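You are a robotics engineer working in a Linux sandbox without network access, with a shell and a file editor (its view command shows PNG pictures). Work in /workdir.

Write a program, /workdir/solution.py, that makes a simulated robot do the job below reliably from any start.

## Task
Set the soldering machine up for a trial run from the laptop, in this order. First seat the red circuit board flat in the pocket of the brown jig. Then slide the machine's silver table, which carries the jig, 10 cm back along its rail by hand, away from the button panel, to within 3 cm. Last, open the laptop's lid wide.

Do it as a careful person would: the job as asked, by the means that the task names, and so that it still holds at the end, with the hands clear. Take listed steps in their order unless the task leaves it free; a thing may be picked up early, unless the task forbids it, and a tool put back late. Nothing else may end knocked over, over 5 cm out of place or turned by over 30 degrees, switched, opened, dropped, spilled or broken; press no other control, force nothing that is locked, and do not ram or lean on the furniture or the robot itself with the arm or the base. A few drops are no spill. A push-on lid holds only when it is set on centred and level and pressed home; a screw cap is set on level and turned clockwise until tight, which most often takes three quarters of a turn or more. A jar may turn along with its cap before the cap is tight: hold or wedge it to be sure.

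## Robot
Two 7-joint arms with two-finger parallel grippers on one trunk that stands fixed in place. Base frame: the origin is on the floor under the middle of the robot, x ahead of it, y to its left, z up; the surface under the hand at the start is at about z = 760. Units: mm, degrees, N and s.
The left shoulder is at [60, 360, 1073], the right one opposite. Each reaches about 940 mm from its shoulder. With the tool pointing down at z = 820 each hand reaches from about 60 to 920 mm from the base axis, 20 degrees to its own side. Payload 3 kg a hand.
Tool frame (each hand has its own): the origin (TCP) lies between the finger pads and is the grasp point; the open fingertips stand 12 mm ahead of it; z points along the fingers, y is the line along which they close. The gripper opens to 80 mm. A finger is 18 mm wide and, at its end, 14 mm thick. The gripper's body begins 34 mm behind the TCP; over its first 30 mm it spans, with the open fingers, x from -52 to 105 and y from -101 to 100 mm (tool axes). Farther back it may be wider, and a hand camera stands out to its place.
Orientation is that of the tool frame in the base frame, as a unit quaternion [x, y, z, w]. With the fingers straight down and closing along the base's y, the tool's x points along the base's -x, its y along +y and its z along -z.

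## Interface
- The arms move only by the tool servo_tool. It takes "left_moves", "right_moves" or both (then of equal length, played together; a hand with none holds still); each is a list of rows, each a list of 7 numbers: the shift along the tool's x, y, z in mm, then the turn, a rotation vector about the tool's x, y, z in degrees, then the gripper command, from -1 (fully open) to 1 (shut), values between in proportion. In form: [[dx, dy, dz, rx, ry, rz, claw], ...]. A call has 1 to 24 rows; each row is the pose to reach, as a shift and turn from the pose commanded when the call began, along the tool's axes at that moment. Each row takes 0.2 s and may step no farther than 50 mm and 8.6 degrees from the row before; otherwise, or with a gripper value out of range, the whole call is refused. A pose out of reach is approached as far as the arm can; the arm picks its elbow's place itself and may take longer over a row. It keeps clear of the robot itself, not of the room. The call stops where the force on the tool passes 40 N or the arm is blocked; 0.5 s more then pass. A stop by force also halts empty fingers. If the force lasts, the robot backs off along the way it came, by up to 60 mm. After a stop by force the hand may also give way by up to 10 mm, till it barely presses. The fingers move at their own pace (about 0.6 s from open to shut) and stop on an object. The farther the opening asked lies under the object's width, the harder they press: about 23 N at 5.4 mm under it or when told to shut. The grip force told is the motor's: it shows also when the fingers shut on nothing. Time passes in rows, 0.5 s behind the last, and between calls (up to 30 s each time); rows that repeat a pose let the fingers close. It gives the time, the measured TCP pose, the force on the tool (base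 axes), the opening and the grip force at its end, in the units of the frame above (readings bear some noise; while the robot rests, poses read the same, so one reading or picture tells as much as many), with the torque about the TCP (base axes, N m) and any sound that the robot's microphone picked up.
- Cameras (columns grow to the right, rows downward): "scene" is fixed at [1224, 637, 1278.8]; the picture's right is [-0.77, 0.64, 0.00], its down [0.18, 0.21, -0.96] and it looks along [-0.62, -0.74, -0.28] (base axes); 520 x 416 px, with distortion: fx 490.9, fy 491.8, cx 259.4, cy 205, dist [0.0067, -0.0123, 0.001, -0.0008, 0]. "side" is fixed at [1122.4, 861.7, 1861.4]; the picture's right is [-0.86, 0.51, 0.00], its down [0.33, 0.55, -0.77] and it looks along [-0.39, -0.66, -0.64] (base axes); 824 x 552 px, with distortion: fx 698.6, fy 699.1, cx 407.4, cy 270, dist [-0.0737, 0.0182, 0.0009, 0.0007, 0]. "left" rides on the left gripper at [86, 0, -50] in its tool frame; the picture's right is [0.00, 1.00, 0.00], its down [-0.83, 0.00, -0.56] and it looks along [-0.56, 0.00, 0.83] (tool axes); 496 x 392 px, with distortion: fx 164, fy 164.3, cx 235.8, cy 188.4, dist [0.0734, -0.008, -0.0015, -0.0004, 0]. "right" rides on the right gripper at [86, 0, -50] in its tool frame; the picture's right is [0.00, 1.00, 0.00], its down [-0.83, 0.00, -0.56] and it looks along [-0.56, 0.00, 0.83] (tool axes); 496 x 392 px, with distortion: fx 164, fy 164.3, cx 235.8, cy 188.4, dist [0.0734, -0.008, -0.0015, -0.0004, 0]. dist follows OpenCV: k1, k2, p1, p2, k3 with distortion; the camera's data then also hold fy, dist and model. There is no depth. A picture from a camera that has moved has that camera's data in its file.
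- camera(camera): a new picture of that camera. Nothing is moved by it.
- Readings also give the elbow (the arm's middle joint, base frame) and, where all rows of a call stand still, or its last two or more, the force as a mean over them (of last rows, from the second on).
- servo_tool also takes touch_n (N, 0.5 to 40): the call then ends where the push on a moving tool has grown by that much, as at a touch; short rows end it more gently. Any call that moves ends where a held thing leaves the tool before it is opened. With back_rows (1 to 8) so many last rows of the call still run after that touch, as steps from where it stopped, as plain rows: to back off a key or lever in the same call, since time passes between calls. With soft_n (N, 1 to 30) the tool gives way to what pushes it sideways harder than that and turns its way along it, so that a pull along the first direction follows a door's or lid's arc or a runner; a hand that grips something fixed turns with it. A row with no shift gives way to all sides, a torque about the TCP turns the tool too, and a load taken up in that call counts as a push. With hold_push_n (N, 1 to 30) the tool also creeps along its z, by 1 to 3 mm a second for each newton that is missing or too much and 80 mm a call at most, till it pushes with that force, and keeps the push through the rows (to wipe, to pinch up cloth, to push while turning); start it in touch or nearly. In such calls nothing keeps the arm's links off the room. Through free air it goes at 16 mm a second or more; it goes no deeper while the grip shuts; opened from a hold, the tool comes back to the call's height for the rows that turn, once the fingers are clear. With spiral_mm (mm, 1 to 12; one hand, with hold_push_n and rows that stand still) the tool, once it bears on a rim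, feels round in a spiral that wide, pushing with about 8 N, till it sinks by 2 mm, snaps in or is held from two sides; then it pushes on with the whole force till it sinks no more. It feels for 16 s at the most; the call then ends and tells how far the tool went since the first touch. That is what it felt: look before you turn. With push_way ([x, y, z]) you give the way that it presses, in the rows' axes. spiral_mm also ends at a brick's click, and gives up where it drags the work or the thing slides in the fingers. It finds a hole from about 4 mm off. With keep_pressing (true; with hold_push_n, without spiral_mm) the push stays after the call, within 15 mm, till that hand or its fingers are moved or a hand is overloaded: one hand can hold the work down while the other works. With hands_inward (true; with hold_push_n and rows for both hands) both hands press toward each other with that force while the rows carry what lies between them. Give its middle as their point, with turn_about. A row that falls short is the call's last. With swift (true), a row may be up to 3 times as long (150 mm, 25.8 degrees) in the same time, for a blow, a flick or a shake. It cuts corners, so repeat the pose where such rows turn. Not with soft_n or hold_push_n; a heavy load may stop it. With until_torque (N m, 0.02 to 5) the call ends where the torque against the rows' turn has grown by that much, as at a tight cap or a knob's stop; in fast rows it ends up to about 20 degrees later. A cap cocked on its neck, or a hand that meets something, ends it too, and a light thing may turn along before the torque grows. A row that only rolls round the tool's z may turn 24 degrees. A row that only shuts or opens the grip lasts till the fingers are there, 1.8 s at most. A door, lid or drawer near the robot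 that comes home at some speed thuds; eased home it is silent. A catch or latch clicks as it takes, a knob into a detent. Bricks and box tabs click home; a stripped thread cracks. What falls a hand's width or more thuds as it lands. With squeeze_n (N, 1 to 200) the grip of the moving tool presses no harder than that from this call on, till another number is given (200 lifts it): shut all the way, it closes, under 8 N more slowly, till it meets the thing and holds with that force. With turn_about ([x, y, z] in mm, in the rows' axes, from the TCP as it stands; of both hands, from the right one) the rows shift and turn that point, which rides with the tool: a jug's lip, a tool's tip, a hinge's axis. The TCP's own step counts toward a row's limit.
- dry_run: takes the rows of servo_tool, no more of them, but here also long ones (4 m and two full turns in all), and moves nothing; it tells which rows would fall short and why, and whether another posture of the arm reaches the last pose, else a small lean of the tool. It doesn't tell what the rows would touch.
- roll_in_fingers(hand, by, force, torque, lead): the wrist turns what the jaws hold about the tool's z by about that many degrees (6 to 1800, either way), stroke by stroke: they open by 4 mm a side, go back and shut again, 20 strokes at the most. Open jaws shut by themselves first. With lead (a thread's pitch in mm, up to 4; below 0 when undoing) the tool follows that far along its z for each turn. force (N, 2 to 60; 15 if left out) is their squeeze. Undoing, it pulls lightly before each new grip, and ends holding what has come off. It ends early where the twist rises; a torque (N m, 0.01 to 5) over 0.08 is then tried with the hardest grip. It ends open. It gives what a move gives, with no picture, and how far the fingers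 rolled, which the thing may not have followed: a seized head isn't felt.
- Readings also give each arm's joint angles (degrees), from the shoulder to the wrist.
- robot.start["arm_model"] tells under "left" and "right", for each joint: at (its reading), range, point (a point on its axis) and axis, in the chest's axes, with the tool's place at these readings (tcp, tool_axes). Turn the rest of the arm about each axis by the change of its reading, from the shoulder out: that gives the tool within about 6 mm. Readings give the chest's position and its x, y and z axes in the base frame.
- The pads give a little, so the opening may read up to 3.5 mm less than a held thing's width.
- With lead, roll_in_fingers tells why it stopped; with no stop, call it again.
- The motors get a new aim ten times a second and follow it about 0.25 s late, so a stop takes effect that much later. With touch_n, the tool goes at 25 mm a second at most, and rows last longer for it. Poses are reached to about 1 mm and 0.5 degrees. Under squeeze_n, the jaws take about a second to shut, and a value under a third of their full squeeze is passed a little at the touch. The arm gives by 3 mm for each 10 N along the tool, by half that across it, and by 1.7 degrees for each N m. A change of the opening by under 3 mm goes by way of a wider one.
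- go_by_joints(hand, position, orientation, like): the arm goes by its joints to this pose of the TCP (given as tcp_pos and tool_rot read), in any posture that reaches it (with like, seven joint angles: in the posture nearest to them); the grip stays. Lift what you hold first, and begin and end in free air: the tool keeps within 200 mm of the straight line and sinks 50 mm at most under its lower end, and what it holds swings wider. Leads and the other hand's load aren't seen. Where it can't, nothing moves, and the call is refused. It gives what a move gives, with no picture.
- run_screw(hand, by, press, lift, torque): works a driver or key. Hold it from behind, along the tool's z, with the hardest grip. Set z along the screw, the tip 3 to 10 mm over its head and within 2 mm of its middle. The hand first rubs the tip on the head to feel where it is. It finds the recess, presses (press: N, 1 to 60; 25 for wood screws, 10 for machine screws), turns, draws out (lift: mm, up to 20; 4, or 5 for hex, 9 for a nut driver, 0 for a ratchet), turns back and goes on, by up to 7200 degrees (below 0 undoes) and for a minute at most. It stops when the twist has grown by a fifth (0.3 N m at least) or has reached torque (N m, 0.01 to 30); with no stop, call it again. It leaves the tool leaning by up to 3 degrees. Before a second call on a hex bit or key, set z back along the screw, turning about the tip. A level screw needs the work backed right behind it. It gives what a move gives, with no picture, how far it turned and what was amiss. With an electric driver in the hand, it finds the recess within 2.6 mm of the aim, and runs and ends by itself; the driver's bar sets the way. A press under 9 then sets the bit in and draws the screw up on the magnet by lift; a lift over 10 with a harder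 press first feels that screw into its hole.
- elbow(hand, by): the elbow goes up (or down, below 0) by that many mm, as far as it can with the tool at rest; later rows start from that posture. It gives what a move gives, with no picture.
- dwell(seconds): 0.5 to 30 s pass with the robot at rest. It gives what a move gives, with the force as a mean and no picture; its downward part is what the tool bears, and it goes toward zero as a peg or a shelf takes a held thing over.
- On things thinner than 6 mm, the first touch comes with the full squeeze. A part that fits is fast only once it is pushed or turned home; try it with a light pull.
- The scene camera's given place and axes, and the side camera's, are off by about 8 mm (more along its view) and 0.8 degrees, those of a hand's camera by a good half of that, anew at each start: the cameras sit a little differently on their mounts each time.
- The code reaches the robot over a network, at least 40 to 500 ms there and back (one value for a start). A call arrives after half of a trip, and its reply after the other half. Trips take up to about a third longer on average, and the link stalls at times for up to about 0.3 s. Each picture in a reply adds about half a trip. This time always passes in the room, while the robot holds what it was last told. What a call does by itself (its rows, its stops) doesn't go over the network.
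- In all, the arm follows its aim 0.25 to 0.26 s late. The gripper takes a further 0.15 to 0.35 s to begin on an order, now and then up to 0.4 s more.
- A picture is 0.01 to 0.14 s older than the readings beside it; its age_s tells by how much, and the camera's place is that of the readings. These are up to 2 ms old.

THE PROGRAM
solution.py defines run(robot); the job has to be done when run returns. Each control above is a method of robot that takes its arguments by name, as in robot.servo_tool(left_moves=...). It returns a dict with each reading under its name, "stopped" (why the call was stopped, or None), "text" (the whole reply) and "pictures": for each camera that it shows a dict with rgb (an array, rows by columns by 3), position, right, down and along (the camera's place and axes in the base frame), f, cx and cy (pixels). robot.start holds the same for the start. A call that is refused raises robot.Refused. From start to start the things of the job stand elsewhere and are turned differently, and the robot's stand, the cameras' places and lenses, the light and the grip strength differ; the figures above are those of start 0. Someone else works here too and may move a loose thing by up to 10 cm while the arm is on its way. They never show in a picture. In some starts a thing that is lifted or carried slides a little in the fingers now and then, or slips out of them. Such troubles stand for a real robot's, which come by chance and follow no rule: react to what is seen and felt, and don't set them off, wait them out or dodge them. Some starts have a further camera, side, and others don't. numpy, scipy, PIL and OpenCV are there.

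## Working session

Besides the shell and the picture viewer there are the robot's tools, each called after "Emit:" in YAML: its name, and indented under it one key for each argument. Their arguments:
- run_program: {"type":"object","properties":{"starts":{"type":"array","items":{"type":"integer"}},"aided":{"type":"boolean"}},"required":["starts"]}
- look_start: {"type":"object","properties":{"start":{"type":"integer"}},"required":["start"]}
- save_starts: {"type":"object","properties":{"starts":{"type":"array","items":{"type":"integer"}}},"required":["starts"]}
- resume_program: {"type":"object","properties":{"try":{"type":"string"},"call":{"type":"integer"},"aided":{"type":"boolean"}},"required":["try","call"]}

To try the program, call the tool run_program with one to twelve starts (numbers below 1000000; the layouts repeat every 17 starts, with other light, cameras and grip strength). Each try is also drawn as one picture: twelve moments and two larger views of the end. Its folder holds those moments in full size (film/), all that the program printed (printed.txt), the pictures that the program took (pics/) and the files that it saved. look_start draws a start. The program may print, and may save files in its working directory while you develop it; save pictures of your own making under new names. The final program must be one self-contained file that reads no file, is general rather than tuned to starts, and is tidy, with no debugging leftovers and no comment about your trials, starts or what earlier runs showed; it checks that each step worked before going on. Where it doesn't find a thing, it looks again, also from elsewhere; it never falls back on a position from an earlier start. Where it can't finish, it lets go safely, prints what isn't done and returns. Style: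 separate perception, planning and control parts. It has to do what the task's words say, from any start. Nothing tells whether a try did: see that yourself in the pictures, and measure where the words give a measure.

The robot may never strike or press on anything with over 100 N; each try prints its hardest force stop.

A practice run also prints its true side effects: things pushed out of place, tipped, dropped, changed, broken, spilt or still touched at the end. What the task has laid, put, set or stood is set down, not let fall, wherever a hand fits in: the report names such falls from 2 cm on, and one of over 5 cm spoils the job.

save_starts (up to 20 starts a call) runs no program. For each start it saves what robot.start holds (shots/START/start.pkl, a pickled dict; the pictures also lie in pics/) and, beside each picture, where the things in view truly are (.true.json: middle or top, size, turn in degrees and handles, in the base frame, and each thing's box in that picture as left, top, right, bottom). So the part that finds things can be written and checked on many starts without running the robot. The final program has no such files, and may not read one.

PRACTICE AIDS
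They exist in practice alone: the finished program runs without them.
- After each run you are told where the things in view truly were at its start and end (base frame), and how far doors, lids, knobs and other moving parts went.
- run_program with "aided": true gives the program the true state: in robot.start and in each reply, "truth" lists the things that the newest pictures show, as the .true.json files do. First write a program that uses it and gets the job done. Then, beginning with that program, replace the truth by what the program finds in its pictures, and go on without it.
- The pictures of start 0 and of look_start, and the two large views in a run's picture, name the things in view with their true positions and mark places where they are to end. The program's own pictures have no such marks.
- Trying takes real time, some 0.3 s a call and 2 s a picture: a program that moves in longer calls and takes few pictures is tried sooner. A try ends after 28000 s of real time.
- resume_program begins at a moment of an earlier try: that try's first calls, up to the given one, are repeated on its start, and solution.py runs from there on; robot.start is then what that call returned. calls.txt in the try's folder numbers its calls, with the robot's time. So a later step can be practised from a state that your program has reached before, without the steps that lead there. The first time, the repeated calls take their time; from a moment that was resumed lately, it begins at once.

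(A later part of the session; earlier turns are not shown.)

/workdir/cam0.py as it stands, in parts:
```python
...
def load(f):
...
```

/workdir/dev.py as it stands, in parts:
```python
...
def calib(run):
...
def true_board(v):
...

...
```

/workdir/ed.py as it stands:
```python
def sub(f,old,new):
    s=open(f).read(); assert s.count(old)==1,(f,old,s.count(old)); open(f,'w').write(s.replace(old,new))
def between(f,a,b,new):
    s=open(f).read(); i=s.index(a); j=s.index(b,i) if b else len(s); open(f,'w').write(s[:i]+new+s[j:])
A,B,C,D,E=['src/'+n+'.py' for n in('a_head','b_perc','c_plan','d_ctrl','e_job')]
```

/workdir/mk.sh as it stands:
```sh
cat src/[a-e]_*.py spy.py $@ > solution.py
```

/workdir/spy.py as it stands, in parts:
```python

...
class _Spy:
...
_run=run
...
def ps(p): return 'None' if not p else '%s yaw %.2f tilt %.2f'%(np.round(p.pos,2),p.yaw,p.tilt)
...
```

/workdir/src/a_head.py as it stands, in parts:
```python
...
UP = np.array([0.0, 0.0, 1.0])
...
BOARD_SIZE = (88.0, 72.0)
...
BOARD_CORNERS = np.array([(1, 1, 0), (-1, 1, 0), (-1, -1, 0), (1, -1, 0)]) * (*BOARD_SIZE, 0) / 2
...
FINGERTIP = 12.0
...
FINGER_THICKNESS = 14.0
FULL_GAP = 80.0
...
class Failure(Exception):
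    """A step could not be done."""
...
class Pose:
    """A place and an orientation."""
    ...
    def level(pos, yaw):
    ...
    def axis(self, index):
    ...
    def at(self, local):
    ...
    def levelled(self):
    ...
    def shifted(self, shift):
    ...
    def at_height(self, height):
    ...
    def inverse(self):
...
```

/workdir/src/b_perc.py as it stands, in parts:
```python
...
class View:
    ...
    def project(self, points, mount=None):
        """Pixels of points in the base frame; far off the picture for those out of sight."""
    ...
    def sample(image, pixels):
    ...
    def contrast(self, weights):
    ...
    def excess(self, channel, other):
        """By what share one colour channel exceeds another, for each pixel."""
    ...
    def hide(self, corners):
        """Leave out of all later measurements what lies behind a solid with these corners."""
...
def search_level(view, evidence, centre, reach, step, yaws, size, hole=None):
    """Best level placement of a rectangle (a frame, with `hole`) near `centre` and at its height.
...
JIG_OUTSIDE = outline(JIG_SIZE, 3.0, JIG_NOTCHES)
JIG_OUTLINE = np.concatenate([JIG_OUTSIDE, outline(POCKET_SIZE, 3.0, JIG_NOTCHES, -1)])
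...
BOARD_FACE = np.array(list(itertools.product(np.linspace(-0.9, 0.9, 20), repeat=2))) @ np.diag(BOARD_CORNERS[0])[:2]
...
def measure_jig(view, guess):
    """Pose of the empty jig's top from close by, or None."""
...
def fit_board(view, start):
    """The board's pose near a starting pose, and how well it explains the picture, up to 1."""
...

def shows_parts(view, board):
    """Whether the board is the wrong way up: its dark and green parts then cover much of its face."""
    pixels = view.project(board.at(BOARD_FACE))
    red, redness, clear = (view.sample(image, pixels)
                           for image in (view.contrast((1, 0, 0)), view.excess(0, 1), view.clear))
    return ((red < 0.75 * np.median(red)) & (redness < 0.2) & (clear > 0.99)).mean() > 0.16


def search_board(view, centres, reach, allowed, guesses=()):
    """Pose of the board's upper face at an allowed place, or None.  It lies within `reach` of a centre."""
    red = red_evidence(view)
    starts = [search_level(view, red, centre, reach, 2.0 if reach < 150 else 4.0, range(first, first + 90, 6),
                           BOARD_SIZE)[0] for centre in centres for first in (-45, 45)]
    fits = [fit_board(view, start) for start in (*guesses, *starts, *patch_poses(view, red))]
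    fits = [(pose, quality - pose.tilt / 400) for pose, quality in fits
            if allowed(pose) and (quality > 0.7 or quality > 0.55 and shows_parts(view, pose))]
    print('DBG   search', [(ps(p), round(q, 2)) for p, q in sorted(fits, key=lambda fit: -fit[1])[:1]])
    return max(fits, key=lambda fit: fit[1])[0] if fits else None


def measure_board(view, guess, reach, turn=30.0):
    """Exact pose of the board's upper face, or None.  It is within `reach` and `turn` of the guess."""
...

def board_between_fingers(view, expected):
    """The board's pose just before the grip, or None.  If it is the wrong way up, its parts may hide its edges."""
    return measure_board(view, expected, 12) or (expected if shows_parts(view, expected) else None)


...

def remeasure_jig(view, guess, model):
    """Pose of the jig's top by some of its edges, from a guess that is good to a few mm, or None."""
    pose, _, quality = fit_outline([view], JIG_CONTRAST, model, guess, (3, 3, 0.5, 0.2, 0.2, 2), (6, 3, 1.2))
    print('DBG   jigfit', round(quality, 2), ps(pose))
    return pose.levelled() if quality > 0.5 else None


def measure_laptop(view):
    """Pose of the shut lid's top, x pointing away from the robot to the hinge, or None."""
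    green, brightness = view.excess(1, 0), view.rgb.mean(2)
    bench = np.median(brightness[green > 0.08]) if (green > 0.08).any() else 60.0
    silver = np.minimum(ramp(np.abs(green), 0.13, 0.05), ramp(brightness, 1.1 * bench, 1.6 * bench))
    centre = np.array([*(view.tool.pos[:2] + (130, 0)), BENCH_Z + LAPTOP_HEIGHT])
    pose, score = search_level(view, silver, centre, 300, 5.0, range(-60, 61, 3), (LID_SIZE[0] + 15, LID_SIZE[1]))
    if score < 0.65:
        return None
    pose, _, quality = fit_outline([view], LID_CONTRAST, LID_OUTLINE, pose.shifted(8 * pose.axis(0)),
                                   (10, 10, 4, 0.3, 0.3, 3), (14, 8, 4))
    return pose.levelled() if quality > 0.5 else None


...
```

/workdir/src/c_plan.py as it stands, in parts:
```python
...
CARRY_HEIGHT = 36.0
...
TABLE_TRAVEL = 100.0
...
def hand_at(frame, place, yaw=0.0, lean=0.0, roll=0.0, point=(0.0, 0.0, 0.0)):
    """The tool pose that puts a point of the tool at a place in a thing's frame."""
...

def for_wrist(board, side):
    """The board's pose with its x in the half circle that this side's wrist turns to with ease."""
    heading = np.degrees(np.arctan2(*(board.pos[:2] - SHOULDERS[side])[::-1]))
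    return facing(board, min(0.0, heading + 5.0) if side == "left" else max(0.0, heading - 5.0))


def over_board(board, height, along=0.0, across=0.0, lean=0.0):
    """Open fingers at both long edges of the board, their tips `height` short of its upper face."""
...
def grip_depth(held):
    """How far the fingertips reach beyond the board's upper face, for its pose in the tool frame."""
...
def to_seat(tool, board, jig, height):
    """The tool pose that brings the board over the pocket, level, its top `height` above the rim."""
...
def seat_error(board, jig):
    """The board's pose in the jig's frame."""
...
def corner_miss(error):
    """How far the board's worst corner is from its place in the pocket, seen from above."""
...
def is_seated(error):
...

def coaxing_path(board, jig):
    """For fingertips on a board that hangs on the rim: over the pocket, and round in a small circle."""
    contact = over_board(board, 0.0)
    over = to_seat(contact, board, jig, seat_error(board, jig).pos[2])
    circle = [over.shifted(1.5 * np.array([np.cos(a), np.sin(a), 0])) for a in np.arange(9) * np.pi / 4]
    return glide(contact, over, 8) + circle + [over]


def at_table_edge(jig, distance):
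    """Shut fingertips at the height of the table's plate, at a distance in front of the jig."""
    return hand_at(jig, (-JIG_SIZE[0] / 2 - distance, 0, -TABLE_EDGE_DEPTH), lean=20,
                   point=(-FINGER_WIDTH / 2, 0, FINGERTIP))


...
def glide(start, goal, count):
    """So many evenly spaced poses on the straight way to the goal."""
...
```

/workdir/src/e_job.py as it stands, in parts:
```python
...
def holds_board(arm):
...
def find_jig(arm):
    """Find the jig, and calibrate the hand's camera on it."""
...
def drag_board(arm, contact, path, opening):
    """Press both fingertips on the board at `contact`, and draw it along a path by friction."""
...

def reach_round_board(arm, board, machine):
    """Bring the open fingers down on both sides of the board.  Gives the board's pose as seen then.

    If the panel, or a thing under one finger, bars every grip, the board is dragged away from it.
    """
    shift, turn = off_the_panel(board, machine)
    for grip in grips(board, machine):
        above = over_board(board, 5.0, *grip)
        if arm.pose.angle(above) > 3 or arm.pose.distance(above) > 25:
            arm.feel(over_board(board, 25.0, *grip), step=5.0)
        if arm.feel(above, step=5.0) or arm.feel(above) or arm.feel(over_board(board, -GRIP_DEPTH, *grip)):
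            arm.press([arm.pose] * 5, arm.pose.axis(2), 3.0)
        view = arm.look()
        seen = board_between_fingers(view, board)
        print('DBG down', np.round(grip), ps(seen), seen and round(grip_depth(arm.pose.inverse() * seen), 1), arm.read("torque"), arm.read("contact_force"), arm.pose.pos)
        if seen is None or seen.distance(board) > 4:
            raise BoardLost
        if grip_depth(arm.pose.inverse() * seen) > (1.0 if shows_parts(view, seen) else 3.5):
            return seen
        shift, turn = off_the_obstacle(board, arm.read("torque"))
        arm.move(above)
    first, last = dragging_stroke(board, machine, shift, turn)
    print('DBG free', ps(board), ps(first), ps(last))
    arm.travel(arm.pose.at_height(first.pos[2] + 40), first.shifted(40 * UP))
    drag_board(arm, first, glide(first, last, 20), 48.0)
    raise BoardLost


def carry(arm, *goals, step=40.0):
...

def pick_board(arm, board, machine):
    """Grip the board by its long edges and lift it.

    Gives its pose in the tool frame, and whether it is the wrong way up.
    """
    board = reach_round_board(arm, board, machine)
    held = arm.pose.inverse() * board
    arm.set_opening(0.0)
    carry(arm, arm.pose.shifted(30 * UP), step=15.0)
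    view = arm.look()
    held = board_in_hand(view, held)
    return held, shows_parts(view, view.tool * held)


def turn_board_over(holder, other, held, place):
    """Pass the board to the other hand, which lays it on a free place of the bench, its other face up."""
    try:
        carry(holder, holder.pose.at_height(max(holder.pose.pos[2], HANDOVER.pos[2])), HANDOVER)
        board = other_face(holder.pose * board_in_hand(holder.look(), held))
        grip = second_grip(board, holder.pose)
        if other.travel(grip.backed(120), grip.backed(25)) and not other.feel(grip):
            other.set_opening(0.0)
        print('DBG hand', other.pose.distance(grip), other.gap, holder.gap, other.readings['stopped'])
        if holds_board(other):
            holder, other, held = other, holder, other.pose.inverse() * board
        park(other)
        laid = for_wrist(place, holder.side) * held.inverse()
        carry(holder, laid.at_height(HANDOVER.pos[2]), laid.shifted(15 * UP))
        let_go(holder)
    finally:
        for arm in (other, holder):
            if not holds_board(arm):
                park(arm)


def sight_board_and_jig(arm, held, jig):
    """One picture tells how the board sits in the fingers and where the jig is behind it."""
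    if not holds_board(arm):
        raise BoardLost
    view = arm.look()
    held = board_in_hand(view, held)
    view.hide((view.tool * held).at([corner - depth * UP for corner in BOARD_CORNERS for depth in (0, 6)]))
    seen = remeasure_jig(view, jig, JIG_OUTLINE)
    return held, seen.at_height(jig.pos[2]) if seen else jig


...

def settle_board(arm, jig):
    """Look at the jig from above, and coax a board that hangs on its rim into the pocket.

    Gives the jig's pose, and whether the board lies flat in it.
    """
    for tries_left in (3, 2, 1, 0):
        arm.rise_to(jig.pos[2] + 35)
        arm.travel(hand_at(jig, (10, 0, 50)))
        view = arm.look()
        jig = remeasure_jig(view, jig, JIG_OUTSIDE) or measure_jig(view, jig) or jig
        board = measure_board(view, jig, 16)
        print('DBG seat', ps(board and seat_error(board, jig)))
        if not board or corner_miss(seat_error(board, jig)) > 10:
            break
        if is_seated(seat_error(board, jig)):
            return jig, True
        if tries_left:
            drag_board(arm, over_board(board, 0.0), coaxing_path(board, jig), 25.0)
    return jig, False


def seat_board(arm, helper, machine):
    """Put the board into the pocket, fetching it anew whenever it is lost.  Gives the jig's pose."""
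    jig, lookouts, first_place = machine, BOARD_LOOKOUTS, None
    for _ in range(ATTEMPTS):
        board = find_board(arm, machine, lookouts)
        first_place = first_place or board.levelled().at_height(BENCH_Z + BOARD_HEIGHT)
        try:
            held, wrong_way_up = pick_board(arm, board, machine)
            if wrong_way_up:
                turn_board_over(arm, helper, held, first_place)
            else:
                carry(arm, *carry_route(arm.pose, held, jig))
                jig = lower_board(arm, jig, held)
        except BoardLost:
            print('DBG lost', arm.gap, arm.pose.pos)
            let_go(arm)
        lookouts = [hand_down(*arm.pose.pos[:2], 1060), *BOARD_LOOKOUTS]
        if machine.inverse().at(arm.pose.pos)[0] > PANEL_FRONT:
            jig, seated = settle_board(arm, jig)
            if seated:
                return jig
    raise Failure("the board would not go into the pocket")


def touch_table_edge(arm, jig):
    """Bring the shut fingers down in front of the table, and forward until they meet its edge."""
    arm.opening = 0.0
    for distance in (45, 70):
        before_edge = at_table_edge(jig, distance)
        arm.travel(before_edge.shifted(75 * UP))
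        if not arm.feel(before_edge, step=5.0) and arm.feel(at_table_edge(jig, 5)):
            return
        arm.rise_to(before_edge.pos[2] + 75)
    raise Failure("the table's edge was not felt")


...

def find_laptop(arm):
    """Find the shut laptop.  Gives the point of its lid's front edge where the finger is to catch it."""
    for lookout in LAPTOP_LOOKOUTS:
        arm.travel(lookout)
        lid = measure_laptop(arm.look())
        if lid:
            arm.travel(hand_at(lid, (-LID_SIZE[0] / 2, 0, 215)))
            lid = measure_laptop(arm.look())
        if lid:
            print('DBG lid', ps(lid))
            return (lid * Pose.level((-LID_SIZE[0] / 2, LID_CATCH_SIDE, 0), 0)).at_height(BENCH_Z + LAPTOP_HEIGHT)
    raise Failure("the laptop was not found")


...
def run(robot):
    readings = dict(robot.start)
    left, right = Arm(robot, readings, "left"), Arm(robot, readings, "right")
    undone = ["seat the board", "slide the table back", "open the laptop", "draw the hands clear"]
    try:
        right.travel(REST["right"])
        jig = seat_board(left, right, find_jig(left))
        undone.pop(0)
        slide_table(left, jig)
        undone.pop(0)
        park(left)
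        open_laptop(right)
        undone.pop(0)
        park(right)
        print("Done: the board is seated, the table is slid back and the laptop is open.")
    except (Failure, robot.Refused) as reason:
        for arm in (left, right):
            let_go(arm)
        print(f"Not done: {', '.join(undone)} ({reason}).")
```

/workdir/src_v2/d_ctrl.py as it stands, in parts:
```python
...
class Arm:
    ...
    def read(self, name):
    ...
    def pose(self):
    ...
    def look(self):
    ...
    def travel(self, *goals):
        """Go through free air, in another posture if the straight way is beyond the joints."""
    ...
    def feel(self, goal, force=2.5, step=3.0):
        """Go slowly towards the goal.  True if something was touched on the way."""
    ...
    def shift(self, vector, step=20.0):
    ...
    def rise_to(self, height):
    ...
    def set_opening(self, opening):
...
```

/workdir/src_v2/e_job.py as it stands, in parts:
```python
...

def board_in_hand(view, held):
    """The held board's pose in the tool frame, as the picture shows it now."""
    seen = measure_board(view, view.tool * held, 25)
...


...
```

```bash
cd /workdir && python3 - <<'E'
import numpy as np,glob,re
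R=[]
for f in sorted(glob.glob('runs/0*_start*/log.txt')):
    t=open(f).read().split('\n'); j=None
    for i,l in enumerate(t):
        num=lambda l:[float(x) for x in re.findall(r'-?\d+\.?\d*',l)]
        if l.startswith('DBG jig '): j=num(l)[:4]
        if l.startswith('DBG seat'): pass
        if 'jigfit' in l and j and 'held' in t[i-1]:
            n=num(l); R.append((n[0],n[1]-j[0],n[2]-j[1],n[4]-j[3]))
R=np.array(R)
for a,b in((0,.3),(.3,.4),(.4,.45),(.45,.5),(.5,.6),(.6,.7),(.7,1.1)):
    S=R[(R[:,0]>=a)&(R[:,0]<b)]
    if len(S): print(a,b,len(S),'mean',S[:,1:].mean(0).round(2),'sd',S[:,1:].std(0).round(2),'max',np.abs(S[:,1:]).max(0).round(2))
E
grep -n "hole" src/*.py
```

```text
0.4 0.45 6 mean [ 1.2  -0.15 -0.18] sd [0.71 0.27 0.15] max [2.66 0.54 0.45]
0.45 0.5 15 mean [ 1.3   0.05 -0.12] sd [1.07 0.37 0.21] max [3.21 0.68 0.61]
0.5 0.6 66 mean [ 0.28  0.04 -0.04] sd [0.63 0.25 0.22] max [2.49 0.69 1.16]
0.6 0.7 48 mean [ 0.26  0.1  -0.02] sd [0.5  0.21 0.2 ] max [2.42 0.86 1.05]
0.7 1.1 21 mean [ 0.23  0.02 -0.09] sd [0.51 0.23 0.29] max [2.01 0.55 1.12]
src/b_perc.py:89:def search_level(view, evidence, centre, reach, step, yaws, size, hole=None):
src/b_perc.py:90:    """Best level placement of a rectangle (a frame, with `hole`) near `centre` and at its height.
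src/b_perc.py:105:        if hole:
src/b_perc.py:106:            shape &= (x > hole[0] / 2) | (y > hole[1] / 2)
```

```bash
cd /workdir && cp -r src src_v3 && python3 - <<'E'
from ed import *
# --- perception
sub(B,'''def search_level(view, evidence, centre, reach, step, yaws, size, hole=None):
    """Best level placement of a rectangle (a frame, with `hole`) near `centre` and at its height.
''','''def search_level(view, evidence, centre, reach, step, yaws, size):
    """Best level placement of a rectangle near `centre` and at its height.
''')
sub(B,'''        if hole:
            shape &= (x > hole[0] / 2) | (y > hole[1] / 2)
''','')
between(B,'def shows_parts','def search_board','''def share_of_parts(view, board):
    """How much of the board's upper face is covered by things that are dark and not red."""
    pixels = view.project(board.at(BOARD_FACE))
    red, redness, clear = (view.sample(image, pixels)
                           for image in (view.contrast((1, 0, 0)), view.excess(0, 1), view.clear))
    return ((red < np.median(red)) & (redness < 0.12) & (clear > 0.99)).mean()


def is_wrong_way_up(view, board):
    """Whether the board's parts face up.  The view is one from a little above the board."""
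    print('DBG   parts', share_of_parts(view, board))
    return share_of_parts(view, board) > 0.185


''')
sub(B,"quality > 0.55 and shows_parts(view, pose))]","quality > 0.55 and share_of_parts(view, pose) > 0.12)]")
between(B,'def board_between_fingers','def board_in_hand','')
sub(B,'''def remeasure_jig(view, guess, model):
''','''def remeasure_jig(view, guess, model, least_quality=0.5):
''')
sub(B,"    return pose.levelled() if quality > 0.5 else None\n\n\ndef measure_laptop","    return pose.levelled() if quality > least_quality else None\n\n\ndef measure_laptop")

# --- planning
between(C,'def coaxing_path','def at_table_edge','''def coaxing_touch(board):
    """Where and at what opening to set the fingertips on a board that hangs in the jig.

    One that hangs on the rim is held at its middle.  One that is wedged, with its parts on the
    ledge and an edge sunk below it, is levered level by a single fingertip on its highest edge.
    """
    if board.tilt < 4.0:
        return over_board(board, 0.0), 25.0
    middle = max((BOARD_CORNERS + np.roll(BOARD_CORNERS, 1, 0)) / 2, key=lambda point: board.at(point)[2])
    inner_tip = (0, -np.sign(middle[1]) * FINGER_THICKNESS / 2, FINGERTIP)
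    return hand_at(Pose.level(board.at(middle), board.yaw), (0, 0, 0), point=inner_tip), 0.0


def coaxing_path(contact, board, jig):
    """From the touch on: bring the board over the pocket, and round in a small circle."""
    over = to_seat(contact, board.levelled(), jig, seat_error(board, jig).pos[2])
    over = Pose.level(over.pos, over.yaw) * Pose(np.zeros(3), Rotation.from_euler("x", 180, degrees=True))
    circle = [over.shifted(1.5 * np.array([np.cos(a), np.sin(a), 0])) for a in np.arange(9) * np.pi / 4]
    return glide(contact, over, 8) + circle + [over]


''')
sub(C,'''def for_wrist(''','''def lookouts_past_board(jig):
    """Poses from which a jig that has been moved is not hidden by the board in the hand."""
    return [hand_at(jig, place) for place in ((45, 0, 110), (115, 0, 110), (-25, 0, 110))]


def for_wrist(''')

# --- job
sub(E,'def reach_round_board(arm, board, machine):','def reach_round_board(arm, board, machine, wrong_way_up):')
sub(E,'''    If the panel, or a thing under one finger, bars every grip, the board is dragged away from it.
''','''    If the panel, or a thing under one finger, bars every grip, the board is dragged away from it.
    A board that is the wrong way up lies flat on the bench, and its parts may hide its edges.
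''')
sub(E,'''        view = arm.look()
        seen = board_between_fingers(view, board)
''','''        seen = measure_board(arm.look(), board, 12) or (board if wrong_way_up else None)
''')
sub(E,"(1.0 if shows_parts(view, seen) else 3.5)","(1.0 if wrong_way_up else 3.5)")
between(E,'def pick_board','def turn_board_over','''def pick_board(arm, board, machine, wrong_way_up):
    """Grip the board by its long edges and lift it.  Gives its pose in the tool frame."""
    board = reach_round_board(arm, board, machine, wrong_way_up)
    held = arm.pose.inverse() * board
    arm.set_opening(0.0)
    carry(arm, arm.pose.shifted(30 * UP), step=15.0)
    return board_in_hand(arm.look(), held)


''')
between(E,'def sight_board_and_jig','def settle_board','''def look_past_board(arm, held):
    """One picture tells how the board sits in the fingers.  Gives that, and the view without the board."""
    if not holds_board(arm):
        raise BoardLost
    view = arm.look()
    held = board_in_hand(view, held)
    view.hide((view.tool * held).at([corner - depth * UP for corner in BOARD_CORNERS for depth in (0, 6)]))
    return held, view


def follow_jig(arm, held, jig):
    """Look from higher up for a jig that has been moved, and bring the board over it.  Gives its pose."""
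    for lookout in lookouts_past_board(jig):
        carry(arm, lookout)
        held, view = look_past_board(arm, held)
        found = measure_jig(view, jig)
        print('DBG follow', ps(found))
        if found:
            jig = found.at_height(jig.pos[2])
            break
    over_jig = to_seat(arm.pose, arm.pose * held, jig, CARRY_HEIGHT)
    carry(arm, over_jig.at_height(arm.pose.pos[2]), over_jig)
    return jig


def sight_board_and_jig(arm, held, jig):
    held, view = look_past_board(arm, held)
    seen = remeasure_jig(view, jig, JIG_OUTLINE)
    return held, seen.at_height(jig.pos[2]) if seen else jig


def lower_board(arm, jig, held):
    """Line the board up with the pocket while lowering it until the fingertips are at the rim, and let go."""
    held, jig = sight_board_and_jig(arm, held, jig)
    for clearance, tolerance in ((10.0, 1.2), (2.0, 0.55)):
        for _ in range(6):
            arm.feel(to_seat(arm.pose, arm.pose * held, jig, grip_depth(held) + clearance), force=4.0, step=4.0)
            held, jig = sight_board_and_jig(arm, held, jig)
            error = seat_error(arm.pose * held, jig)
            print('DBG lower', clearance, ps(error), round(corner_miss(error), 2), bool(arm.readings['stopped']))
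            if corner_miss(error) < tolerance and error.pos[2] < grip_depth(held) + clearance + 1.0:
                break
    arm.set_opening(BOARD_SIZE[1] + 3.5)
    arm.shift(15 * UP, step=8.0)
    arm.set_opening(FULL_GAP)
    return jig


''')
E
grep -n "def lower_board" -A3 src/e_job.py | head
```

```text
199:def lower_board(arm, jig, held):
200-    """Line the board up with the pocket while lowering it until the fingertips are at the rim, and let go."""
201-    held, jig = sight_board_and_jig(arm, held, jig)
202-    for clearance, tolerance in ((10.0, 1.2), (2.0, 0.55)):
```

```bash
cd /workdir && python3 - <<'E'
from ed import *
between(C,'def coaxing_touch','def at_table_edge','''def coaxing_stroke(board, jig):
    """For fingertips on a board that hangs in the jig: over the pocket, and round in a small circle.

    A board on the rim is held at its middle.  One that is wedged, with its parts on the ledge and an
    edge sunk below it, is levered level by one fingertip on its highest edge.
    Gives the first touch, the path and the opening.
    """
    spot, opening = (0.0, 0.0), 25.0
    if board.tilt > 4.0:
        edge = max((BOARD_CORNERS + np.roll(BOARD_CORNERS, 1, 0)) / 2, key=lambda point: board.at(point)[2])
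        board = board.levelled().at_height(board.at(edge)[2])
        spot, opening = (edge[0], edge[1] + np.sign(edge[1]) * FINGER_THICKNESS / 2), 0.0
    contact = over_board(board, 0.0, *spot)
    over = to_seat(contact, board, jig, seat_error(board, jig).pos[2])
    circle = [over.shifted(1.5 * np.array([np.cos(a), np.sin(a), 0])) for a in np.arange(9) * np.pi / 4]
    return contact, glide(contact, over, 8) + circle + [over], opening


''')
sub(B,'''def measure_laptop(view):''','''def track_jig(view, jig):
    """The jig's pose as seen past the held board, or the known one if too little of it shows."""
    seen = remeasure_jig(view, jig, JIG_OUTLINE)
    return seen.at_height(jig.pos[2]) if seen else jig


def measure_laptop(view):''')
between(E,'def sight_board_and_jig','def lower_board','')
sub(E,'''    held, jig = sight_board_and_jig(arm, held, jig)
    for clearance''','''    held, view = look_past_board(arm, held)
    if not remeasure_jig(view, jig, JIG_OUTLINE, least_quality=0.35):
        jig = follow_jig(arm, held, jig)
        held, view = look_past_board(arm, held)
    jig = track_jig(view, jig)
    for clearance''')
sub(E,'''            held, jig = sight_board_and_jig(arm, held, jig)
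''','''            held, view = look_past_board(arm, held)
            jig = track_jig(view, jig)
''')
sub(E,'''        if is_seated(seat_error(board, jig)):
            return jig, True
        if tries_left:
            drag_board(arm, over_board(board, 0.0), coaxing_path(board, jig), 25.0)
''','''        seated = is_seated(seat_error(board, jig))
        if is_wrong_way_up(view, board):
            if seated:
                raise Failure("the board has fallen into the pocket the wrong way up")
            break
        if seated:
            return jig, True
        if tries_left:
            drag_board(arm, *coaxing_stroke(board, jig))
''')
sub(E,'''            held, wrong_way_up = pick_board(arm, board, machine)
''','''            held = pick_board(arm, board, machine, wrong_way_up)
''')
sub(E,'''        first_place = first_place or''','''        wrong_way_up = is_wrong_way_up(arm.look(), board)
        first_place = first_place or''')
between(E,'def touch_table_edge','def find_laptop','''def touch_table_edge(arm, machine):
    """Bring the shut fingers down in front of the table, and forward until they meet its edge."""
    arm.opening = 0.0
    for distance in (45, 70, 110, 150):
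        before_edge = at_table_edge(machine, distance)
        arm.travel(before_edge.shifted(75 * UP))
        if not arm.feel(before_edge, step=5.0) and arm.feel(at_table_edge(machine, -10)):
            return
        arm.rise_to(before_edge.pos[2] + 75)
    raise Failure("the table's edge was not felt")


def push_table(arm, machine):
    """Push the table back by its front edge, and feel for that edge again.  Gives the way it has gone."""
    touch_table_edge(arm, machine)
    start, back = arm.pose, machine.axis(0)
    for _ in range(3):
        for _ in range(2):
            if not arm.shift((TABLE_TRAVEL - (arm.pose.pos - start.pos) @ back) * back, step=6.0):
                break
        arm.shift(-15 * back)
        arm.feel(start.shifted(1.5 * TABLE_TRAVEL * back))
        way = (arm.pose.pos - start.pos) @ back
        print('DBG way', way)
        if way > TABLE_TRAVEL - 8.0:
            break
    arm.shift(-25 * back)
    arm.shift(80 * UP, step=40.0)
    arm.opening = FULL_GAP
    return way


def refind_jig(arm, expected):
    """The jig's pose after the push, found by way of the board in it."""
    for place, reach in (((-5, 0, 60), 25), ((-50, 0, 130), 120)):
        arm.travel(hand_at(expected, place))
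        view = arm.look()
        board = measure_board(view, expected, reach, 50)
        jig = remeasure_jig(view, board.levelled().at_height(expected.pos[2]) if board else expected, JIG_OUTSIDE)
        if jig:
            return jig
    raise Failure("the jig was not found again after the push")


def slide_table(arm, machine, jig):
    """Slide the table back, and see that the jig has come along with the board still seated."""
    way = push_table(arm, machine)
    if abs(way - TABLE_TRAVEL) > 25.0:
        raise Failure(f"the table went {way:.0f} mm")
    if not settle_board(arm, refind_jig(arm, jig.shifted(way * machine.axis(0))))[1]:
        raise Failure("the board came out of its seat")


''')
sub(E,'''        jig = seat_board(left, right, find_jig(left))
        undone.pop(0)
        slide_table(left, jig)
''','''        machine = find_jig(left)
        jig = seat_board(left, right, machine)
        undone.pop(0)
        slide_table(left, machine, jig)
''')
E
cat > d17.py <<'E'
from dev import *
import os,sys
def old(view,board):
    pixels = view.project(board.at(BOARD_FACE))
    red, redness, clear = (view.sample(image, pixels) for image in (view.contrast((1, 0, 0)), view.excess(0, 1), view.clear))
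    return ((red < 0.75 * np.median(red)) & (redness < 0.2) & (clear>0.99)).mean()
R=[]
for run in sorted(glob.glob('runs/0*_start*')):
    if run<'runs/010' or not os.path.exists(run+'/log.pkl') or 'runs/018' in run: continue
    try: V,j=calib(run)
    except Exception as e: continue
    for v in V:
        t=true_board(v)
        if v.side!='left' or not t or t['tilt']<90: continue
        c=np.array(t['centre']); h=v.tool.pos[2]-12-c[2]-6
        if t['tilt']<150: continue
        b,q=fit_board(v,Pose.level(c,t['yaw']+90))
        if b.distance(Pose.level(c,0))<12 and q>0.55: R.append((h,q,old(v,b),share_of_parts(v,b)))
R=np.array(R)
for a,b in((-30,8),(8,60),(60,180),(180,500)):
    S=R[(R[:,0]>=a)&(R[:,0]<b)]; L=S[S[:,1]<=0.7]
    print(a,b,len(S),'old>0.16',(S[:,2]>0.16).sum(),'new>0.12',(S[:,3]>0.12).sum(),'| low quality',len(L),(L[:,2]>0.16).sum(),(L[:,3]>0.12).sum())
R=pickle.load(open('cache/flip.pkl','rb'))
print('seat views',max(r[5] for r in R if r[3] and not r[2]))
E
timeout 570 python3 d17.py
```

```text
-30 8 61 old>0.16 56 new>0.12 61 | low quality 38 33 38
8 60 128 old>0.16 128 new>0.12 128 | low quality 23 23 23
60 180 124 old>0.16 64 new>0.12 124 | low quality 0 0 0
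180 500 130 old>0.16 3 new>0.12 101 | low quality 1 1 1
seat views 0.0075
```

```bash
cd /workdir && cat > stress6.py <<'E'

# ---- dev only: the jig is believed elsewhere; the board is let go askew above the pocket
import random as _rnd
_route=carry_route; _lower=lower_board; _S={'n':0}
def _tb_(arm):
    T=arm.robot.camera(camera=arm.side).get('truth',[])
    return [(t['name'][:7],t['centre'],t['yaw'],t['tilt']) for t in T if t['name']=='board jig' or t['name']=='circuit board' and t['size'][2]==12]
def _lie(jig):
    if 'lie' not in _S:
        R=_rnd.Random(int(jig.pos[0]*1e5)); a=R.uniform(0,6.28); d=R.uniform(10,100)
        _S['lie']=Pose.level((max(-100,min(25,d*np.cos(a))),d*np.sin(a),0),R.uniform(-25,25)); _S['R']=R
        print('DBG LIE',ps(_S['lie']))
    return jig*_S['lie']
def carry_route(tool,held,jig): return _route(tool,held,jig if _S['n'] else _lie(jig))
def lower_board(arm,jig,held):
    if _S['n']: return _lower(arm,jig,held)
    jig=_lie(jig); R=_S['R']
    held,view=look_past_board(arm,held)
    if not remeasure_jig(view,jig,JIG_OUTLINE,least_quality=0.35):
        jig=follow_jig(arm,held,jig); held,view=look_past_board(arm,held)
    jig=track_jig(view,jig); print('DBG JIG',ps(jig)); _S['n']=1; _S['jig']=jig
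    s=R.choice((-1,1))
    off=(R.uniform(-2,2),s*R.uniform(3.5,7),R.uniform(-2,2)) if R.random()<0.7 else (s*R.uniform(5,9),R.uniform(-2,2),R.uniform(-3,3))
    arm.feel(to_seat(arm.pose,arm.pose*held,jig*Pose.level((off[0],off[1],0),off[2]),R.uniform(12,22)),force=3.0,step=4.0)
    arm.set_opening(FULL_GAP); arm.shift(25*UP)
    print('DBG DROP',np.round(off,1),_tb_(arm))
    return jig
def open_laptop(arm): raise Failure('stress end')
E
sh mk.sh stress6.py && python3 -c "import ast;ast.parse(open('solution.py').read())"
```

```text
(no output)
```

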